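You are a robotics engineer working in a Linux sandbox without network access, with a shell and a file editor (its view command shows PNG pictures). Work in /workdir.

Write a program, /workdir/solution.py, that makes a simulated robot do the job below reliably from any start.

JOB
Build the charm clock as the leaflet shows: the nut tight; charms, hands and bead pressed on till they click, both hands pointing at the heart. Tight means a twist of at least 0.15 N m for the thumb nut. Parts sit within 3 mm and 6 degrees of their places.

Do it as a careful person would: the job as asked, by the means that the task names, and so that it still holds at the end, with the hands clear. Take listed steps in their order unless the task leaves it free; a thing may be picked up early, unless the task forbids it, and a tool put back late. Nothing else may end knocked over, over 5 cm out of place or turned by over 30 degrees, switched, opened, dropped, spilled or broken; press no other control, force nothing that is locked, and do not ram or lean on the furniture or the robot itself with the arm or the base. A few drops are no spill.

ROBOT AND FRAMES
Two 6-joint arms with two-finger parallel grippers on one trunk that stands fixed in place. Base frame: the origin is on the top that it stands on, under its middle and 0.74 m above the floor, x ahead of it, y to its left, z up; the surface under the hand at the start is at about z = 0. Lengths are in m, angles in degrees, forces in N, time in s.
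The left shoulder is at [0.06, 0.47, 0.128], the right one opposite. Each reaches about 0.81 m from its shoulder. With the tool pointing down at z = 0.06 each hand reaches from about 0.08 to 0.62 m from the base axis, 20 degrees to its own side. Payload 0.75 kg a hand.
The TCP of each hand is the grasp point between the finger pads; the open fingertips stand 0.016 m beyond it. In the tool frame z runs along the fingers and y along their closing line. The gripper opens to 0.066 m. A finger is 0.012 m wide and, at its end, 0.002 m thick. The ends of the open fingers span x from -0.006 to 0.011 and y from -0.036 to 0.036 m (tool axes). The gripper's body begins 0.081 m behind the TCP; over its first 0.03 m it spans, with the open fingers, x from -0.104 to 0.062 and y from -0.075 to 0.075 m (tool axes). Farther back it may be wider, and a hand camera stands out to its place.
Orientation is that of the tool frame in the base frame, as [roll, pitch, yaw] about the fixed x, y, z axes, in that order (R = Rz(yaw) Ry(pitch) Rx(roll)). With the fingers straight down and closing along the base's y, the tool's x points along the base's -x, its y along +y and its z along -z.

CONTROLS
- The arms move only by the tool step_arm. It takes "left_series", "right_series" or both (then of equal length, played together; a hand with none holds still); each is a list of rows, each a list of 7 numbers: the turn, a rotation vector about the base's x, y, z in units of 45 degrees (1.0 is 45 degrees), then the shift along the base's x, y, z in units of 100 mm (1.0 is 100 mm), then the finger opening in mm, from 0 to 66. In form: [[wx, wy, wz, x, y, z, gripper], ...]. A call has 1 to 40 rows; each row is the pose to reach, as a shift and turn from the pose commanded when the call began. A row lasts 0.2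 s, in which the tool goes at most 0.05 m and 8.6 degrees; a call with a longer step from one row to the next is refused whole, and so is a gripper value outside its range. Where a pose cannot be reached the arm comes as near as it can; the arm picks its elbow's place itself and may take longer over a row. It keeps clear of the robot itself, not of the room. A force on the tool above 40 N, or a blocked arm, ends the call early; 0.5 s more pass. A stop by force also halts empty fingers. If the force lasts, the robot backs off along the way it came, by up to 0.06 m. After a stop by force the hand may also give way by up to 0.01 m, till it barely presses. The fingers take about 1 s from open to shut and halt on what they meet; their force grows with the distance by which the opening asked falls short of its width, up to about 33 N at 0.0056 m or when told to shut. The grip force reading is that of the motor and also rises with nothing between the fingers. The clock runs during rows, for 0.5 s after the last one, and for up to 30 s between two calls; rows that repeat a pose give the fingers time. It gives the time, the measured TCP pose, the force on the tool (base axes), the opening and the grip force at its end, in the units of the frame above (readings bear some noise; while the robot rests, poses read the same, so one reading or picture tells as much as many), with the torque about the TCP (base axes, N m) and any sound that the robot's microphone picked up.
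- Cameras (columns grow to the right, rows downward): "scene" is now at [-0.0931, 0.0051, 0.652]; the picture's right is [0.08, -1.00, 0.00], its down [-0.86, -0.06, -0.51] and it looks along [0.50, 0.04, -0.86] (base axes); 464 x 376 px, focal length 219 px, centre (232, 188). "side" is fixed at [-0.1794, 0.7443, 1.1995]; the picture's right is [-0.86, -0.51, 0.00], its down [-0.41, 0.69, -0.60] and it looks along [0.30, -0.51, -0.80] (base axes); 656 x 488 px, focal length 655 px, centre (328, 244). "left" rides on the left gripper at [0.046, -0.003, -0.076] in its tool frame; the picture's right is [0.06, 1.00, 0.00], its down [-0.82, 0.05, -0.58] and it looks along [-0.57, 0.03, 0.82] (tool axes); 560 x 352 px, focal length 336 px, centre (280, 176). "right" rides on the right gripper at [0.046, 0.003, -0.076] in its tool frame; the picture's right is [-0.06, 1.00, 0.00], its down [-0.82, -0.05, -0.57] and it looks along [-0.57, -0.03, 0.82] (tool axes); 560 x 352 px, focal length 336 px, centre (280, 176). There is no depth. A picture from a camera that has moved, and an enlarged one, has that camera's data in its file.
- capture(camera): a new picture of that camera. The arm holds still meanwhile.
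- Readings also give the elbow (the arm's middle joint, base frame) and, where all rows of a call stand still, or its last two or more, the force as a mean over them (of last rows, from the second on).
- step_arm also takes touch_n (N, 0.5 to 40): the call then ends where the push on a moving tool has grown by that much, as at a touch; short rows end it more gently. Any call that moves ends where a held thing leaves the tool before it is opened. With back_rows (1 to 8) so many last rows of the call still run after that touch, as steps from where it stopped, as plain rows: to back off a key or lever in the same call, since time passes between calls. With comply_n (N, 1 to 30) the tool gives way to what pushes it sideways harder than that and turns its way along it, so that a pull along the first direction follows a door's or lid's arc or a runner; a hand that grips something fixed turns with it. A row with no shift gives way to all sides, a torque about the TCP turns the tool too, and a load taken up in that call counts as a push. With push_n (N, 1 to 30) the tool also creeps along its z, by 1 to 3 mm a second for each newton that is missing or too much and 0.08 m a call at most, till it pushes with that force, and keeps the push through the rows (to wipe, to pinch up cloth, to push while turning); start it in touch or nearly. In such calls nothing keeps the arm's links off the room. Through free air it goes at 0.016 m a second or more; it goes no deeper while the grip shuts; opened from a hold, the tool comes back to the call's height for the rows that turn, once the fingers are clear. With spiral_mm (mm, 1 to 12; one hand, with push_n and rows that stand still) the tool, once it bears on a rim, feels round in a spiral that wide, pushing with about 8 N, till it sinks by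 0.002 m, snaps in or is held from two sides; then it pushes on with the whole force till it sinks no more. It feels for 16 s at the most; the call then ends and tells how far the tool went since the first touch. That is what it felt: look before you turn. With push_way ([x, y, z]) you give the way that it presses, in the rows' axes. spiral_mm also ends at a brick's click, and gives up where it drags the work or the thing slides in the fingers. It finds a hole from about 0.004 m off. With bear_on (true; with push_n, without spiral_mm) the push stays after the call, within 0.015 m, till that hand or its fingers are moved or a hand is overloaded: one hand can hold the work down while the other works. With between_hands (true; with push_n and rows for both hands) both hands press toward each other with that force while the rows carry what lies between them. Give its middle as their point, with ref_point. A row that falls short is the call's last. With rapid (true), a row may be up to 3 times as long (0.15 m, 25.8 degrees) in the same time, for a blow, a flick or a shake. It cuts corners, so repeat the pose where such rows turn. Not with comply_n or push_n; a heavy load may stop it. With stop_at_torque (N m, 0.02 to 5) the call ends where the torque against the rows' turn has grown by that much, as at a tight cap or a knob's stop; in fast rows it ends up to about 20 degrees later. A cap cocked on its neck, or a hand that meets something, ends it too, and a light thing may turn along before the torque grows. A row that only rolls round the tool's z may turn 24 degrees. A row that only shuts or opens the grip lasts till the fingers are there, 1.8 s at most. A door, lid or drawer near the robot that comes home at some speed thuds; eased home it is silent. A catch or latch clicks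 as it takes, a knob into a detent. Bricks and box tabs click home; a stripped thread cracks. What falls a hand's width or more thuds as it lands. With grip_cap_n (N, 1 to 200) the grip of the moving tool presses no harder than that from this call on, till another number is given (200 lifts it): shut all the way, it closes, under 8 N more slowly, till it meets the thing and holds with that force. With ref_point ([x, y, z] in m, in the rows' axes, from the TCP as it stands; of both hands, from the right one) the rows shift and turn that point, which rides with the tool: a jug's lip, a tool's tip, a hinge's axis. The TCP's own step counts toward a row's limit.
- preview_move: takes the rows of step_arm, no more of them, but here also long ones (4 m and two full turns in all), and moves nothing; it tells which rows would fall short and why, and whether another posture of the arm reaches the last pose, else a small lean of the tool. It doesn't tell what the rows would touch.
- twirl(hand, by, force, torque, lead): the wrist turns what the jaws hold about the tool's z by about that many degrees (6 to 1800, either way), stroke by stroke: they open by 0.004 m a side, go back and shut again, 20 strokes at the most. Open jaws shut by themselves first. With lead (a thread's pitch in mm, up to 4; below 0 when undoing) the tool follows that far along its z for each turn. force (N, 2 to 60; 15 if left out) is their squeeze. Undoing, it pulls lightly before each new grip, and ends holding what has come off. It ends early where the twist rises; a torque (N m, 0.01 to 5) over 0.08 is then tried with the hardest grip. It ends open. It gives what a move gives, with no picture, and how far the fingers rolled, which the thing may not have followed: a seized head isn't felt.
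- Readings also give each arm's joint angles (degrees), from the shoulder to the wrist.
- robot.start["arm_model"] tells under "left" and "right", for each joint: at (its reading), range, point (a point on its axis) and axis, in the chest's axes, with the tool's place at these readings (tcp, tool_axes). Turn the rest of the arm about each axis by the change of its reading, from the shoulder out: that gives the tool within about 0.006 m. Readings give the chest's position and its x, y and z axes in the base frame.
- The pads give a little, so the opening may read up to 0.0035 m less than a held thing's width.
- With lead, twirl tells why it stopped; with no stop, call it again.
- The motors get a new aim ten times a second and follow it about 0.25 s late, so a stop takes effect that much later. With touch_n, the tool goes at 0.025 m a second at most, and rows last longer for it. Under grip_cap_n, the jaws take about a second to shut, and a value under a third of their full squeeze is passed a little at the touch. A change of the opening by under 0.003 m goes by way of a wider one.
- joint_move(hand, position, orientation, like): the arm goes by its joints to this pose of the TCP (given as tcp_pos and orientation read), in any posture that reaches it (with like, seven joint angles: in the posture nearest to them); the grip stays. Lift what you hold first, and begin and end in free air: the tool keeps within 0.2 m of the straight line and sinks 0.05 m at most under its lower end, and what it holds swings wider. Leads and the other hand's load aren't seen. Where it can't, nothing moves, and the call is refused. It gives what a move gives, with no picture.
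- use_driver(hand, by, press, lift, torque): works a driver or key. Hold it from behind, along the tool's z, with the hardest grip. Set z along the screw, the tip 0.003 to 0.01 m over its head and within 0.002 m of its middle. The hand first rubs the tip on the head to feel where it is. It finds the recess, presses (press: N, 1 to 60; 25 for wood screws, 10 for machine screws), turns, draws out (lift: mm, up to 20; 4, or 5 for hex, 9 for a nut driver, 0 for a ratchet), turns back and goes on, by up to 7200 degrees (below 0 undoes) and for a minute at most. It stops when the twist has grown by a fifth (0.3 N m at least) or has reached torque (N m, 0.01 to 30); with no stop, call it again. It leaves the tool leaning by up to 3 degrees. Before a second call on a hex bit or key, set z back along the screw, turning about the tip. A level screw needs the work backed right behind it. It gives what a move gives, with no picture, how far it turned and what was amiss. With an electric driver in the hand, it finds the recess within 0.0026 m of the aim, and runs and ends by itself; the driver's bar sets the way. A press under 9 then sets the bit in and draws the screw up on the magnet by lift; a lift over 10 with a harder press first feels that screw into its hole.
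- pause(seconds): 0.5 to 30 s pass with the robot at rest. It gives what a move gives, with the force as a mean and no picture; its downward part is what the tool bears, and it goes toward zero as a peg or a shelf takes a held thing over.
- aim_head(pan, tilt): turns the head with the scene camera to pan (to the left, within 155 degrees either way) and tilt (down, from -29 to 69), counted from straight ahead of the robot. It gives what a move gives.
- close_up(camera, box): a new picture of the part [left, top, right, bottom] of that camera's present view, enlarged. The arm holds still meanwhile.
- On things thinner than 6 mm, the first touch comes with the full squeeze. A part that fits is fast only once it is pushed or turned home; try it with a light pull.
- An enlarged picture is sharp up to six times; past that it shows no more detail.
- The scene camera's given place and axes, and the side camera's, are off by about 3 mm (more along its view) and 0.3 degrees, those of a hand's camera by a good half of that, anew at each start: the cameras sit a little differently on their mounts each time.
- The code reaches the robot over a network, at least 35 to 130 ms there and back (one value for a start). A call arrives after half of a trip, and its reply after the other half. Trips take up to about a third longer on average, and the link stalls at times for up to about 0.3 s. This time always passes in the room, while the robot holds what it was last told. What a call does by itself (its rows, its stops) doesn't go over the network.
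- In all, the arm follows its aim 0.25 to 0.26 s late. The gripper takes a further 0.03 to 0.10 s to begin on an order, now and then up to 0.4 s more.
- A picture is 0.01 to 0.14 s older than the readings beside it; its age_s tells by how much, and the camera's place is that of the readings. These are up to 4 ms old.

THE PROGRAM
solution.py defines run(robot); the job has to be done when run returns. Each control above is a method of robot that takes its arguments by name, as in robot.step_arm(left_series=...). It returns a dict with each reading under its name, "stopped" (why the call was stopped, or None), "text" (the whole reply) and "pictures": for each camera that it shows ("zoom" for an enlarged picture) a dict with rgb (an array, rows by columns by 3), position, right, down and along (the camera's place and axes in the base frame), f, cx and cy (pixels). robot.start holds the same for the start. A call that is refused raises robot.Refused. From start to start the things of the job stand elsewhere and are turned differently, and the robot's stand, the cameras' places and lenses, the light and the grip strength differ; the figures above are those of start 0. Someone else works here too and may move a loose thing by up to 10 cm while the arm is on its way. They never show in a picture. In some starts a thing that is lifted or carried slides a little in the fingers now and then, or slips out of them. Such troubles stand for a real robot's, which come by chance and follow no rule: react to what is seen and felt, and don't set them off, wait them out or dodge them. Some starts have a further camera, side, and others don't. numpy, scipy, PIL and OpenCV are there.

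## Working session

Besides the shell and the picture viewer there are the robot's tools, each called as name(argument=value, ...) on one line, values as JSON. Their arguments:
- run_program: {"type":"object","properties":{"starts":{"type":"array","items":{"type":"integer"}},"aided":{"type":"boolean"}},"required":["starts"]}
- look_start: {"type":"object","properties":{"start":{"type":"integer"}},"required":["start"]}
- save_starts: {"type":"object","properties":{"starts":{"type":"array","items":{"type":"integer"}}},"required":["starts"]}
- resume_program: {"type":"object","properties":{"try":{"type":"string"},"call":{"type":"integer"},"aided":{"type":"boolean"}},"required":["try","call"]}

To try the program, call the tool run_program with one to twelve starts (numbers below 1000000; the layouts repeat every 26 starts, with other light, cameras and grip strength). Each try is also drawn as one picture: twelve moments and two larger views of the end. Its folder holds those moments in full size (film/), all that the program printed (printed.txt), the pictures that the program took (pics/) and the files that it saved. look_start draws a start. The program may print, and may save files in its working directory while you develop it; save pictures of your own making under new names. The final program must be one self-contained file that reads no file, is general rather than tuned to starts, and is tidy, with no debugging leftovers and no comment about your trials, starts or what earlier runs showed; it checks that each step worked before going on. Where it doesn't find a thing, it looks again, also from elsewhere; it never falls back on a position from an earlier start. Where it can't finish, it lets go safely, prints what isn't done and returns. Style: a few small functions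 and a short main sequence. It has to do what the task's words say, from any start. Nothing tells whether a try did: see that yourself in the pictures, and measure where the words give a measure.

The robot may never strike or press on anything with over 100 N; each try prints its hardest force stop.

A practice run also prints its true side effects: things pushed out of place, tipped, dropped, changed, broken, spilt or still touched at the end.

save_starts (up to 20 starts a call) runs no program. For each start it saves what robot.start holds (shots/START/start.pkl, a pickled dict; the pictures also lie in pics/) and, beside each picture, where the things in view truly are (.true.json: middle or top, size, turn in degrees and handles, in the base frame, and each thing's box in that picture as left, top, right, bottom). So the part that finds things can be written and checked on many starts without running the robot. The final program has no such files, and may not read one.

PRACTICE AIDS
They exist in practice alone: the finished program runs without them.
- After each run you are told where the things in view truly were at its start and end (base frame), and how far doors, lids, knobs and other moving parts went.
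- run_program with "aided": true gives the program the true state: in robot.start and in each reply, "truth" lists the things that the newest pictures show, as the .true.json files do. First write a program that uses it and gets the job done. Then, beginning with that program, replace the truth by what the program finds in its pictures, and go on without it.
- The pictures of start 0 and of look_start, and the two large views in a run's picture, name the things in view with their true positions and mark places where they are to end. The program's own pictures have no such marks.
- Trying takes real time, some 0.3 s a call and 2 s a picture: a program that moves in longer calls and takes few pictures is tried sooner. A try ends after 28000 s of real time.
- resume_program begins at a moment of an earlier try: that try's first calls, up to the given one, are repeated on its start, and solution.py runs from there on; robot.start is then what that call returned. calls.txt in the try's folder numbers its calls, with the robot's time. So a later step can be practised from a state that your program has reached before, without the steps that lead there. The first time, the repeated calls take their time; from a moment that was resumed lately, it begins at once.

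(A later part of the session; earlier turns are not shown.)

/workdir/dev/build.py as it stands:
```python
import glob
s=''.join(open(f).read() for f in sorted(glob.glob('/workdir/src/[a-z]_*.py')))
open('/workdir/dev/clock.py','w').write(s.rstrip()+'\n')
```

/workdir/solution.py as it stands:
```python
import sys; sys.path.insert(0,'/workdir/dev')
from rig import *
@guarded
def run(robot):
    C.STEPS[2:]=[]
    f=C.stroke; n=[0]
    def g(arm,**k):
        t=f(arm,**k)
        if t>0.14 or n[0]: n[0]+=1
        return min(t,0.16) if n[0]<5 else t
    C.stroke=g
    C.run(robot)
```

```bash
cd /workdir && python3 dev/build.py && python3 dev/lint.py; wc dev/clock.py; cat src/h_steps.py
```

```text
0 long lines []
triple blanks 0
 1883 11962 89421 dev/clock.py
# ---------------------------------------------------------------- taking and putting

def sight(view, kind, near, reach):
    """The pose of a part that lies still within reach of where it is expected."""
    model, period = MODELS[kind], LOOKS[kind][3]
    if kind == "dial":
        T, _ = best_of(slide(view, model, nudged(near, degrees=a * UP), reach) for a in (-6, -3, 0, 3, 6))
        T, share = fit(view, model, T, 0.005, [0.02, 0.02, 0.02, 5, 5, 5])
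    else:
        yaws = range(0, period if period and reach > 0.01 and tilt_of(near) < 45 else 1, 12)
        slack = [0.01, 0.01, 0.003, 1, 1, 10 if period or 45 < tilt_of(near) < 135 else 0.01]
        starts = best_few((slide(view, model, near @ level(0, 0, 0, wrap(a, period or 1)), reach) for a in yaws), 3)
        starts = [pose(S[:3, :3], view.on_level(view.project(S[:3, 3]), near[2, 3])) for S in starts]
        T, share = best_of(fit(view, model, S, 0.003, slack) for S in starts)
        share *= resemblance(view, kind, T, strict=False) > (0.5 if reach > 0.01 else 0.25)
    if share < 0.55 and kind == "nut" and view.mend_glare():
        return sight(view, kind, near, reach)
    if share < 0.55:
        raise Trouble(f"the {kind} is not where it was")
    return T


def get_around(arm, plan, T):
    """Lowers the open fingers around the part at T, by the camera and by their touch on the table. Gives its pose."""
    over = arm.above(T @ plan.grip, 0.015 if tilt_of(T) < 45 else 0.02)
    arm.settle(over, within=2 * MM, above=5 * MM, below=8 * MM, tries=2)
    floor = None
    for attempt in range(6):
        view = arm.look()
        T = sight(view, plan.kind, T, 0.005)
        tips = min(carry(arm.tool, finger.rings[1])[:, 2].min() for finger in fingers(arm.width))
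        foot = lowest(plan.kind, T)[2]
        if arm.push > 4.5 and 0 < tips - foot < 12 * MM and plan.kind != "dial":
            floor = tips
        if floor is not None:
            ray = middle(plan.kind, T) - view.pose[:3, 3]
            T = nudged(T, ray / ray[2] * (floor - foot))
        shift, turned = gap(T @ plan.grip, arm.tool)
        front, side, _ = np.abs(shift * [1, 1, 0] @ arm.tool[:3, :3]) / MM
        in_place = front < 1.5 + attempt / 4 and side < 2 and -shift[2] / MM < 1.5 + attempt / 2
        if in_place and norm(turned) < 4 and arm.push < 8:
            return T
        if arm.push > 4.5:
            arm.rise(0.018)
        arm.settle(T @ plan.grip)
    raise Trouble(f"the fingers did not get around the {plan.kind}")


def viewpoint(arm, grasp):
    """The pose from which the hand camera shows a part before it is gripped."""
    return nudged(arm.above(grasp, 0.036), 0.006 * grasp[:3, 0] * [1, 1, 0] * (arm.distance(grasp) > 0.15))


def pick_up(bench, plan):
    """Takes the part as planned; or, if it lies turned another way, notes that and leaves it. Tells which."""
    arm, kind, grasp = plan.arm, plan.kind, plan.part @ plan.grip
    bench.use(arm)
    bench.travel(arm, viewpoint(arm, grasp), opening=plan.width + 14 * MM)
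    T = sight(arm.look(), kind, plan.part, 0.025)
    if norm(gap(T, plan.part)[1]) > 15:
        plan.part[:] = moved_like(plan.part, T)
        return False
    T = get_around(arm, plan, T)
    held = inv(arm.tool) @ T
    arm.grip(0)
    if not -5 * MM < arm.width - plan.width < 2 * MM:
        raise Trouble(f"the {kind} is not between the fingers")
    arm.load = plan
    arm.held = arm.taken = nudged(held, (0, inv(plan.grip)[1, 3] - held[1, 3], 0))
    bench.loose[kind] = [T for T in bench.loose[kind] if T is not plan.part]
    return True


def see_held(arm):
    """Finds where the part now sits between the fingers, and gives the view. The bead takes an enlarged picture."""
    whole = arm.look()
    kind, taken = arm.load.kind, arm.tool @ arm.taken
    if arm.width < 8 * MM:
        raise Trouble(f"the {kind} slipped out")
    model, spin = MODELS[kind], bool(LOOKS[kind][3])
    view = arm.look(middle(kind, taken), 3) if kind == "bead" else whole
    found = [fit(view, model, arm.tool @ arm.held, 0.0015, [0.002, 0.002, 0.0005, 0.7, 0.7, 0.01 + 5 * spin], taken)]
    if found[0][1] < 0.7:
        pads = arm.tool @ PADS
        starts = [slide(view, model, pads @ pose(turn([0, pivot, 0])) @ inv(pads) @ taken @ level(0, 0, 0, yaw), 0.006)
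                  for pivot in range(-80, 81, 20) for yaw in (0, -18, 18, 36, -36)[:1 + 4 * spin]]
        found += [fit(view, model, T, 0.002, [0.003, 0.003, 0.003, 8, 8, 0.01 + 8 * spin]) for T in best_few(starts, 5)]
        slid = slide(view, model, taken, 0.006)[0]
        found += [fit(view, model, slid, 0.002, [0.003, 0.003, 0.001, 0.7, 0.7, 0.01 + 8 * spin])]
    T, share = max(found, key=lambda f: f[1] - min(tilt_of(inv(taken) @ f[0]) / 50, 0.25))
    arm.load.shaky = share <= 0.5 or norm(gap(T, taken)[1]) > 15
    if not arm.load.shaky or share > 0.5 and tilt_of(inv(T) @ arm.tool) > STEEP:
        arm.held = inv(arm.tool) @ T
    if arm.load.shaky:
        raise Trouble(f"the {kind} has turned between the fingers")
    whole.blockers += [(solid, T) for solid in model]
    whole.mask = None
    return whole


def lower(arm, T, force):
    """Lowers the held part toward T until it clicks or bears with that force."""
    for _ in range(25):
        shift, _ = gap(arm.holding_at(T), arm.tool)
        step = np.r_[shift[:2] * 0.6 * (arm.push < 6), -3.5 * MM]
        if not arm.move(nudged(arm.tool, step)) or arm.push > force or shift[2] > 4 * MM:
            return


def above_seat(bench, arm, place):
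    return gap(arm.tool @ arm.held, bench.clock @ place)[0][2]


def line_up(bench, arm, place):
    """Takes the held part to just above the tip of its peg or of the spindle."""
    tip = 6 * MM if norm(place[:2, 3]) > 0.01 else 74 * MM - place[2, 3]
    bench.travel(arm, arm.holding_at(bench.clock @ place, max(tip + 0.03, 0.05)))
    bench.see_clock(arm, see_held(arm), 0.012)
    clicks = bench.link.clicks
    for _ in range(4):
        arm.settle(arm.holding_at(bench.clock @ place, tip + 5 * MM), above=3 * MM, below=4 * MM)
        if bench.link.clicks != clicks:
            return
        bench.follow_clock(see_held(arm))
        shift, turned = gap(bench.clock @ place, arm.tool @ arm.held)
        if -shift[2] < tip + 11 * MM and norm(shift[:2]) < 1.8 * MM and norm(turned) < 3:
            return


def toppled(kind, T):
    """Where a part comes to lie that is let go at T."""
    pivot = level(*lowest(kind, T))
    return T if tilt_of(T) > 80 else pivot @ pose(turn(righting(T))) @ inv(pivot) @ T


def swing_down(kind, T, tool):
    """The tool's way that lowers the hub of a hand which stands on its tip at T; the hub turns between the pads."""
    if "hand" not in kind or not 45 < tilt_of(T) < 80:
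        return []
    tip, pads = lowest(kind, T), tool @ PADS
    swings = np.outer(np.linspace(0, tilt_of(T) - 10, 5)[1:], T[:3, 1])
    lever = pads[:3, 3] - tip
    return [nudged(pads, turn(-swing) @ lever - lever, 0.55 * swing) @ inv(PADS) for swing in swings]


def set_down(bench, arm, T):
    kind = arm.load.kind
    bench.travel(arm, arm.holding_at(T, 0.02))
    lower(arm, T, 5)
    T = moved_like(T, arm.tool @ arm.held)
    arm.move(*swing_down(kind, T, T @ inv(arm.held)), step=0.01)
    bench.loose.setdefault(kind, []).append(toppled(kind, T))
    arm.let_go(14 * MM)


def reachable(bench, arm, T, room):
    """Whether the arm gets down to T, with that much room toward the robot's own body."""
    body = min((arm.shoulder, np.zeros(3)), key=lambda point: norm(point[:2] - T[:2, 3]))
    inward = (body - T[:3, 3]) * [1, 1, 0]
    return arm.can_reach(*bench.route(arm, viewpoint(arm, T)), nudged(T, room * (inward / norm(inward) - 0.5 * UP)))


def all_plans(bench, kind, parts, goal):
    obstacles = bench.obstacles()
    return ranked(plan for part in parts for arm in bench.arms
                  for plan in plans(arm, kind, part, goal, obstacles, bench.leaflet))


def first_feasible(bench, candidates, room):
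    known = {}
    for plan in candidates:
        arm, ends = plan.arm, (plan.part @ plan.grip, plan.goal @ level(0, 0, 0, plan.spin) @ plan.grip)
        keys = [(arm.side, *T.round(4).flat) for T in ends]
        for key, T in zip(keys, ends):
            if key not in known and all(known.get(other, True) for other in keys):
                bench.park(*(other for other in bench.arms if other is not arm))
                known[key] = reachable(bench, arm, T, room)
        if all(known.get(key) for key in keys):
            return plan


def relay_plan(bench, kind, goal, room):
    """The first leg of a way by a free spot, where the part is gripped anew. Its cost is that of both legs."""
    part = min(bench.loose[kind], key=lambda T: norm(T[:2, 3] - goal[:2, 3]))
    spot, candidates = bench.free_spots(kind, [bench.nearest_arm(T) for T in (part, goal)], goal)[0], []
    for yaw in range(0, LOOKS[kind][3] or 1, 45):
        stop = spot @ level(0, 0, 0, yaw)
        for onward in all_plans(bench, kind, [stop], goal)[:1]:
            candidates += [replace(plan, cost=plan.cost + onward.cost + DETOUR)
                           for plan in all_plans(bench, kind, [part], stop)]
    return first_feasible(bench, sorted(candidates, key=lambda plan: plan.cost), room)


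def best_plan(bench, kind, goal):
    for room in (10 * MM, 2 * MM):
        found = [first_feasible(bench, all_plans(bench, kind, bench.loose[kind], goal), room)]
        if kind != "dial" and (found[0] is None or found[0].cost > 2 * DETOUR):
            found.append(relay_plan(bench, kind, goal, room))
        if any(found):
            return min(filter(None, found), key=lambda plan: plan.cost)
    raise Trouble(f"the {kind} is out of reach")


def inspect(bench, kind, part):
    """Looks closely, from two sides, how a part lies."""
    arm, place, sightings = bench.nearest_arm(part), place_of(kind, part), []
    bench.use(arm)
    for aside in np.array([1, -1]) * (45 if arm.distance(part) > 0.25 else 135):
        view = bench.hover(arm, place[:3, 3], place[2, 3] + 0.055, aside)
        near = [P for P in round_patches(view, kind, place[2, 3], 5) if norm(gap(P, place)[0]) < 0.03]
        T, _ = max((how_it_lies(kind, (view, P)) for P in [place, *near[:2]]),
                   key=lambda f: f[1] - 5 * norm(middle(kind, f[0])[:2] - place[:2, 3]))
        sightings.append((view if "hand" in kind else arm.look(middle(kind, T), 2.5), place_of(kind, T)))
    T, score = how_it_lies(kind, *sightings)
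    if score < 0.5:
        raise Trouble(f"the {kind} is not where it was")
    if kind == "nut" and T[:3, 2] @ part[:3, 2] < -0.3:
        T = T @ NUT_OVER
    return nudged(T, (place[2, 3] - lowest(kind, T)[2]) * UP)


def tipping_plans(bench, arm, kind, part):
    """Ways of taking a tumbled part to a free spot: tipped there toward upright, or else laid to suit that."""
    pitch = 90 if tilt_of(part) < 135 else ON_HEAD[kind]
    tilt, tipped = (-25, 25) if pitch == 90 else (-38, 68 if "hand" in kind else 92)
    edges = [edge for edge in EDGES[kind] if pitch > 90 or part[2, :2] @ polar(1, edge) < -0.98]
    edges = [0] if pitch > 90 and "hand" in kind else edges
    obstacles, points = bench.obstacles(but=part), gripper_points(0.04)

    def cost(T):
        body = carry(T, points[points[:, 2] < -0.04])
        low = body[body[:, 2] < 0.04]
        sagging = bool(len(low)) * abs(np.cos(np.radians(arm.roll(T))))
        return awkwardness(arm, T, points, obstacles, bench.leaflet) + bench.crowding(low, 0.018) + sagging

    ways = [(0, edge, tumbled_grip(kind, pitch, edge, 0, tilt), tipped) for edge in edges]
    ways += [(3 * DETOUR, edge, tumbled_grip(kind, pitch, edge, heading, slant), pitch)
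             for edge in edges for heading in (0, 180) for slant in (0, 20, -20)]
    ways = [(extra + cost(part @ grip), edge, grip, then) for extra, edge, grip, then in ways]
    spots = bench.free_spots(kind, [arm], part)[:30:2]
    for taking, edge, grip, then in sorted(ways, key=lambda way: way[0])[:4]:
        for place in (spot @ level(0, 0, 0, yaw) for spot in spots for yaw in ALL_ROUND if taking < HOPELESS):
            goal = lying(kind, place, then, edge)
            onward = (then == pitch) * cost(goal @ tumbled_grip(kind, pitch, edge, 0, tilt))
            onward += sum(cost(T) for T in swing_down(kind, goal, goal @ grip)[-1:])
            turning = abs(arm.roll(goal @ grip) - arm.roll(part @ grip)) / 200
            yield Plan(taking + cost(goal @ grip) + onward + turning, arm, kind, part, goal, grip, 0)


def set_upright(bench, kind, part):
    """Tips a part that lies on its head onto its edge, and one on its edge onto its foot."""
    for _ in range(7):
        part[:] = inspect(bench, kind, part)
        if tilt_of(part) < 45:
            part[:] = level(*part[:3, 3], yaw_of(part))
            return
        candidates = ranked(plan for arm in bench.arms for plan in tipping_plans(bench, arm, kind, part))
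        plan = first_feasible(bench, candidates, 5 * MM)
        if plan is None:
            raise Trouble(f"the tumbled {kind} is out of reach")
        if pick_up(bench, plan):
            set_down(bench, plan.arm, plan.goal)
            part = bench.loose[kind][-1]
    raise Trouble(f"the {kind} could not be set upright")


def fetch(bench, kind, goal):
    """Picks up a part of that kind, first any on the dial, with a grip that also suits its goal. Gives the arm."""
    if not bench.loose.get(kind):
        bench.survey(kind)
    bench.loose[kind] = [T for T in bench.loose[kind] if T[2, 3] > 0.02] or bench.loose[kind]
    if kind in bench.tumbled:
        for part in list(bench.loose[kind]):
            set_upright(bench, kind, part)
        bench.tumbled.remove(kind)
    for _ in range(5):
        plan = best_plan(bench, kind, goal)
        if pick_up(bench, plan):
            if plan.goal is goal:
                return plan.arm
            set_down(bench, plan.arm, plan.goal @ level(0, 0, 0, plan.spin))
    raise Trouble(f"no good grip on the {kind} was found")


# ---------------------------------------------------------------- the steps

def watch_dial(bench, arm):
    """Finds where the dial sits between the fingers, by the head camera."""
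    body = prism("", box(-104, 66, -78, 78), [(-200, 1), (-60, 1)], spacing=50)
    T = arm.tool @ arm.held
    view = bench.head.look(T[:3, 3], 0.3, [(solid, arm.tool) for solid in (body, *fingers(arm.width))])
    arm.held = inv(arm.tool) @ sight(view, "dial", T, 0.015)


def steer_dial(bench, arm, seat, height, within):
    """Corrects the dial until it hangs that high over its seat, or bears on the spindle."""
    arm.unload()
    for _ in range(4):
        watch_dial(bench, arm)
        shift, turned = gap(seat, arm.tool @ arm.held)
        if arm.push > 10 or norm(shift[:2]) < within and norm(turned) < 0.8 and -shift[2] < height + 4 * MM:
            return
        arm.settle(arm.holding_at(seat, height), within=0.7 * MM, above=2 * MM, slant=0.5)


def pin_shows(bench, dial):
    """Whether the dial lies level, with the case's pin in its notch."""
    pin, *beside = (carry(dial, np.c_[polar(np.arange(93, 98) * MM, a), np.full(5, 7 * MM)]) for a in (0, 6, -6))
    view = bench.head.look(pin[2], 0.1)
    return tilt_of(dial) < 1.4 and min(contrast(view, "brass", pin, side).mean() for side in beside) > 0.2


def lower_dial(bench, arm, place):
    """Threads the dial on the spindle and lowers it; while it rests on the pin, it is lifted and turned anew."""
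    seat = bench.clock @ place
    bench.travel(arm, arm.holding_at(seat, 0.075))
    steer_dial(bench, arm, seat, 0.057, 3 * MM)
    steer_dial(bench, arm, seat, 0.056, 1.0 * MM)
    for _ in range(3):
        steer_dial(bench, arm, seat, 0.014, 1.5 * MM)
        lower(arm, seat, 10)
        if above_seat(bench, arm, place) > 15 * MM:
            arm.feel_in()
        if above_seat(bench, arm, place) > 15 * MM:
            raise Trouble("the dial did not go down the spindle")
        watch_dial(bench, arm)
        if above_seat(bench, arm, place) < 3 * MM:
            return


def seat_dial(bench, step):
    bench.loose = {"dial": [bench.find_big("dial", 0.004)]}
    seat = bench.clock @ step.place
    if bench.dial_origin is None:
        bench.dial_origin = bench.loose["dial"][0]
    arm = fetch(bench, "dial", seat)
    lower_dial(bench, arm, step.place)
    arm.unload()
    nearest = bench.nearest_arm(seat)
    if nearest.distance(seat) > 0.56:
        toward = (nearest.shoulder - seat[:3, 3]) * [1, 1, 0] / nearest.distance(seat)
        arm.move(nudged(arm.tool, toward * min(nearest.distance(seat) - 0.55, 0.04)), step=0.008)
    arm.let_go()
    bench.park()
    dial = bench.find_big("dial", 0.024)
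    bench.clock = level(*dial[:2, 3], 0, yaw_of(dial))
    if not pin_shows(bench, dial):
        raise Trouble("the notch missed the pin")


def start_nut(bench, step):
    tumbled, arm = "nut" in bench.tumbled, fetch(bench, "nut", bench.clock @ step.place)
    place = step.place @ level(0, 0, 0, arm.load.spin)
    line_up(bench, arm, place)
    lower(arm, bench.clock @ place, 7)
    if above_seat(bench, arm, place) > 7 * MM:
        arm.feel_in()
    if above_seat(bench, arm, place) > 14 * MM:
        raise Trouble("the nut did not go down the spindle")
    if tumbled and above_seat(bench, arm, place) < 1.5 * MM:
        arm.held, arm.load.part = arm.held @ NUT_OVER, arm.load.part @ NUT_OVER
        raise Trouble("the nut met no thread and has to be turned over")
    arm.let_go()
    bench.nut_started = True


def round_nut(bench, arm):
    """Sets the open fingers round the nut, on its axis and clear of the dial's boss, with the wrist wound back."""
    low, high = 42.5 * MM, max(51.5 - bench.strokes, 47) * MM
    arm.twirl(arm.roll(arm.tool) - 162)
    for attempt in range(8):
        bench.see_clock(arm, arm.look(), 0.01)
        goal = pose(pointing(arm.azimuth(arm.tool) + 162), carry(bench.clock, (high + 15.6 * MM) * UP)) @ level(-MM, 0)
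        shift, turned = gap(goal, arm.tool)
        if norm(shift[:2]) < (2 + attempt / 5) * MM and 0 < shift[2] < high - low and norm(turned[:2]) < 1.5:
            return
        arm.settle(nudged(goal, -2 * MM * UP), within=1.5 * MM, above=2 * MM, below=high - low - 2 * MM, slant=1.0)
    raise Trouble("the fingers did not get round the nut")


def bear_down(arm):
    """Presses the clock to the table, so that it does not turn along. Tells how far the command sank."""
    for depth in (6, 9, 12, 15):
        arm.move(nudged(arm.tool, -(6 if depth == 6 else 3) * MM * UP))
        if arm.push > 9:
            break
    return depth * MM


def on_nut(arm):
    return 0.018 < arm.width < 0.026


def stroke(arm, seated):
    """Turns the gripped nut as far as the wrist goes or the nut lets it, and opens. Tells the twist that it took."""
    depth, twist = bear_down(arm), 0.0
    if not seated and not arm.twirl(324, stop_at_torque=0.1) and on_nut(arm):
        depth, seated = bear_down(arm), True
    for _ in range(5):
        if seated and on_nut(arm) and twist < 0.32 and arm.roll(arm.tool) > -166:
            arm.twirl(5)
            twist = max(twist, arm.twist * on_nut(arm))
    arm.move(nudged(arm.tool, 6 * MM * UP))
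    arm.move(nudged(arm.tool, (depth - 3 * MM) * UP), opening=0.046)
    return twist


def fasten_nut(bench, step):
    """Runs the nut down its thread until the twist is well over 0.15 N m: 0.24 in one stroke, or 0.19 in two."""
    if not bench.nut_started:
        start_nut(bench, step)
    arm = min(bench.arms, key=lambda arm: max(arm.distance(bench.clock), 0.53) + 0.001 * (arm.tool[2, 3] > 0.2))
    bench.use(arm)
    above = nudged(bench.clock @ pose(pointing(0)), 0.095 * UP)
    bench.travel(arm, pose(pointing(arm.azimuth(above) + arm.roll(arm.tool)), above[:3, 3]), opening=0.046)
    twists = [0.0]
    for _ in range(12):
        round_nut(bench, arm)
        arm.grip(0)
        bench.strokes += 1
        if not on_nut(arm):
            raise Trouble("the nut is not between the fingers")
        twists.append(stroke(arm, seated=max(twists) > 0.14))
        if twists[-1] >= 0.24 or sum(twist >= 0.19 for twist in twists) == 2:
            return arm.rise(0.04)
    raise Trouble("the nut did not get tight")


def twist_off(arm, plan, T, way):
    """Grips the part that has clicked on at T, and twists it that way round and rocks it until it comes loose."""
    T, clicks = get_around(arm, plan, T), arm.link.clicks
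    arm.grip(0)
    for twist, rock in ((9, 0), (9, 0), (9, 0), (0, 6), (0, -12), (0, 12), (-9, -6), (-9, 0)):
        arm.move(nudged(T, 2 * MM * UP, twist * way * UP + rock * arm.tool[:3, 0]) @ inv(T) @ arm.tool)
        if arm.link.clicks < clicks:
            arm.load = plan
            arm.held = arm.taken = inv(plan.grip)
            return


def see_aim(bench, arm, kind, place, aim):
    """The pose of a part that was let go at about that aim from its place, and by how much it is seen to be turned."""
    model, view = MODELS[kind], arm.look()
    view.blockers += [(solid, bench.clock @ place @ level(0, 0, 0, aim)) for solid in model]
    bench.see_clock(arm, view, 0.008)
    view, seat = arm.look(), bench.clock @ place
    T, _ = best_of(slide(view, model, seat @ level(0, 0, 0, aim + a), 0.001) for a in range(-20, 21, 4))
    T, share = fit(view, model, T, 0.002, [0.001, 0.001, 0.0002, 0.1, 0.1, 5])
    return T, wrap(yaw_of(inv(seat) @ T), LOOKS[kind][3]) * (share > 0.6)


def look_past(arm):
    """What the hand camera sees round the held part."""
    view = arm.look()
    view.blockers += [(solid, arm.tool @ arm.held) for solid in MODELS[arm.load.kind]]
    return view


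def try_pull(bench, arm, place):
    """Pulls lightly at a part that is down on its seat, since a click may go unheard.

    If the clock comes along, level or tipping over its far rim, the part is fast. A pop now is the part's own.
    """
    if norm(gap(arm.tool @ arm.held, bench.clock @ place)[0]) > 15 * MM:
        return
    arm.unload()
    model, before = bench.clock_model(), arm.tool
    resting = match_clock(look_past(arm), model, bench.clock, 0.012)[0]
    for _ in range(3):
        if gap(arm.tool, before)[0][2] < 7 * MM:
            arm.rise(0.013)
    view, shift, seat = look_past(arm), gap(arm.tool, before)[0], resting @ place
    tipping = np.cross(gap(seat, resting)[0], UP) / 0.074 * np.degrees(shift[2] / 0.174)
    poses = [resting, *(nudged(seat, shift, share * tipping) @ inv(place) for share in (0, 0.5, 1))]
    stayed, *came = (fit(view, model, T, 0.002, [0.002, 0.002, 0.001, 0.5, 0.5, 0.5])[1] for T in poses)
    fast = bench.link.clicks >= len(bench.pressed) and max(came) > max(stayed, 0.5)
    bench.link.clicks = len(bench.pressed) + int(fast)
    if fast:
        lower(arm, seat, 5)


def press_home(bench, arm, place):
    """Sets the held part on its peg and presses until it has clicked, feeling for the hole if need be.

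    A miss may pivot the round bead between the pads without that showing, so it gets one try to a grip.
    """
    for width in (3,) if arm.load.kind == "bead" else (3, 4, 5):
        if not bench.clicked():
            try_pull(bench, arm, place)
        if not bench.clicked():
            arm.unload()
            line_up(bench, arm, place)
        if not bench.clicked():
            lower(arm, bench.clock @ place, 7)
        if not bench.clicked():
            arm.feel_in(width)
        if not bench.clicked():
            lower(arm, bench.clock @ place, 14)
    if not bench.clicked():
        try_pull(bench, arm, place)


def take_up_again(bench, step):
    """Grips a part that is in doubt where it sits; from then on it counts as not clicked on. Gives the arm."""
    bench.doubted.remove(step)
    bench.done.remove(step)
    bench.loose[step.kind] = [bench.clock @ step.place]
    arm = fetch(bench, step.kind, bench.clock @ step.place)
    bench.link.clicks = len(bench.pressed)
    return arm


def press_fit(bench, step):
    """Presses a charm, a hand or the bead on until it clicks."""
    arm = take_up_again(bench, step) if step in bench.done else fetch(bench, step.kind, bench.clock @ step.place)
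    plan, place = arm.load, step.place @ level(0, 0, 0, arm.load.spin)
    press_home(bench, arm, place)
    if not bench.clicked():
        raise Trouble(f"the {step.name} did not click")
    if arm.push < 7:
        arm.move(nudged(arm.tool, -3.5 * MM * UP))
    aim = yaw_of(inv(bench.clock @ place) @ arm.tool @ arm.held)
    spare = room(carry(arm.tool, gripper_points(arm.width)), bench.obstacles(), bench.leaflet)
    arm.let_go(np.clip(2 * spare - 6 * MM, 7 * MM, 14 * MM))
    if not bench.clicked():
        raise Trouble(f"the {step.name} popped off again")
    T, off = see_aim(bench, arm, step.kind, place, aim) if step.kind != "bead" else (None, 0)
    bench.askew[step] = abs(off) > 4.2
    if bench.askew[step]:
        twist_off(arm, plan, T, -np.sign(off))
        raise Trouble(f"the {step.name} was {off:.0f} degrees askew")
```

```bash
cd /workdir && cp dev/clock.py solution.py && cp solution.py solution_059.py && python3 -c "import solution; print(solution.run)" && cat src/i_main.py
```

```text
<function run at 0x7f7313ea2e80>
# ---------------------------------------------------------------- the whole job

def missing_charms(bench):
    """The charms pressed on that don't show in their places to the head camera, the surest first."""
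    hands = [(solid, bench.clock @ step.place) for step in bench.pressed if "hand" in step.kind
             for solid in MODELS[step.kind]]
    view, scores = bench.head.look(bench.clock[:3, 3] + 0.03 * UP, 0.24, hands), {}
    for step in (step for step in bench.pressed if step.kind in dict(CHARMS)):
        scores[step] = resemblance(view, step.kind, slide(view, MODELS[step.kind], bench.clock @ step.place, 0.002)[0])
    return sorted((step for step in scores if scores[step] < 0.45), key=scores.get)


def recount(bench, last):
    """Brings the steps done into line with the clicks and pops that were heard.

    A part that popped is missing from its place, or else lies loose on it near the last step's and is in doubt.
    """
    popped = len(bench.pressed) - bench.link.clicks
    if popped < 0:
        bench.done += bench.left_to_do[:1]
    if popped > 0:
        missing = missing_charms(bench)[:popped]
        bench.done = [step for step in bench.done if step not in missing]
        near = [step for step in bench.pressed if norm(gap(step.place, last.place)[0]) < 0.045]
        if len(missing) < popped:
            bench.doubted |= {step for step in near if step.place[2, 3] == max(other.place[2, 3] for other in near)}
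    bench.doubted &= set(bench.done)
    bench.link.clicks = len(bench.pressed)


def look_in_place(bench, step):
    """Notes whether the step's part already lies on its peg or on the spindle."""
    place = bench.clock @ step.place
    view = bench.head.look(place[:3, 3], 0.14)
    if step.kind == "nut":
        T = slide(view, MODELS["nut"], nudged(place, 4 * MM * UP), 0.004)[0]
        bench.nut_started = resemblance(view, "nut", T, strict=False) > 0.5
    elif step.kind != "dial":
        T, score = identify(view, step.kind, place)
        if score > 0.55:
            bench.loose[step.kind] = [level(*place[:3, 3], yaw_of(T))]


def put_aside(bench, arm):
    """Lays the held part on a bare place; one that sits badly in the fingers is not first carried up for a look."""
    if arm.load.kind == "dial":
        return set_down(bench, arm, bench.dial_origin)
    if not arm.load.shaky:
        bench.survey(None)
    arm.load.shaky = False
    spot = bench.free_spots(arm.load.kind, [arm], arm.load.part)[0]
    stance = inv(place_of(arm.load.kind, arm.load.part)) @ arm.load.part
    points, obstacles = gripper_points(arm.width + 14 * MM), bench.obstacles()

    def cost(T):
        tool = arm.holding_at(T)
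        return awkwardness(arm, tool, points, obstacles, bench.leaflet) + abs(arm.roll(tool)) / 300

    set_down(bench, arm, min((spot @ level(0, 0, 0, yaw) @ stance for yaw in ALL_ROUND), key=cost))


def uncover_case(bench):
    """Takes a dial that lies unseated on the case back to where it first lay."""
    bench.park()
    dial = bench.find_big("dial", 0.025)
    if norm(gap(dial, bench.clock)[0][:2]) < 0.195:
        bench.loose = {"dial": [dial]}
        put_aside(bench, fetch(bench, "dial", bench.dial_origin))


def take_stock(bench, last):
    """Frees the hands, finds the clock anew and sees how far the job has got."""
    for arm in bench.arms:
        arm.unload()
        if not arm.opening and (arm.load is None or arm.width < 8 * MM):
            arm.let_go()
        if arm.load and arm.load.shaky:
            put_aside(bench, arm)
    if not bench.done and bench.dial_origin is not None and not any(arm.load for arm in bench.arms):
        uncover_case(bench)
    bench.find_clock()
    recount(bench, last)
    for arm in bench.arms:
        if arm.load:
            put_aside(bench, arm)
    bench.park()
    if bench.left_to_do:
        look_in_place(bench, bench.left_to_do[0])


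def build(bench):
    """Works through the leaflet; after a trouble it takes stock and tries again."""
    tries, unsure, step = collections.Counter(), True, STEPS[0]
    while (bench.doubted or bench.left_to_do or unsure) and tries[step] < 10:
        try:
            if unsure:
                take_stock(bench, step)
                unsure = False
                continue
            step = min([*bench.doubted, *bench.left_to_do], key=STEPS.index)
            {"dial": seat_dial, "nut": fasten_nut}.get(step.kind, press_fit)(bench, step)
            bench.done.append(step)
            bench.link.clicks = min(bench.link.clicks, len(bench.pressed))
            unsure = step.kind in ("nut", "bead") or bench.link.clicks < len(bench.pressed)
        except FAILURES as trouble:
            print(f"{step.name}: {trouble}")
            bench.tumbled |= {step.kind} & EDGES.keys()
            for arm in bench.arms:
                arm.mishaps.append(arm.tool)
            unsure = True
        tries[step] += 1


def withdraw(bench):
    """Puts back what is still in the fingers and takes the hands clear."""
    for arm in bench.arms:
        with contextlib.suppress(*FAILURES):
            if arm.load:
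                set_down(bench, arm, arm.load.part)
        with contextlib.suppress(*FAILURES):
            if not arm.opening:
                arm.let_go()
            bench.park(arm)


def run(robot):
    bench = Bench(robot)
    with contextlib.suppress(*FAILURES):
        bench.park()
        for arm in bench.arms:
            arm.find_fingers()
    build(bench)
    withdraw(bench)
    left = [step.name for step in STEPS if step not in bench.done or step in bench.doubted or bench.askew.get(step)]
    print("Not done: " + ", ".join(left) if left else "The clock is built.")
```

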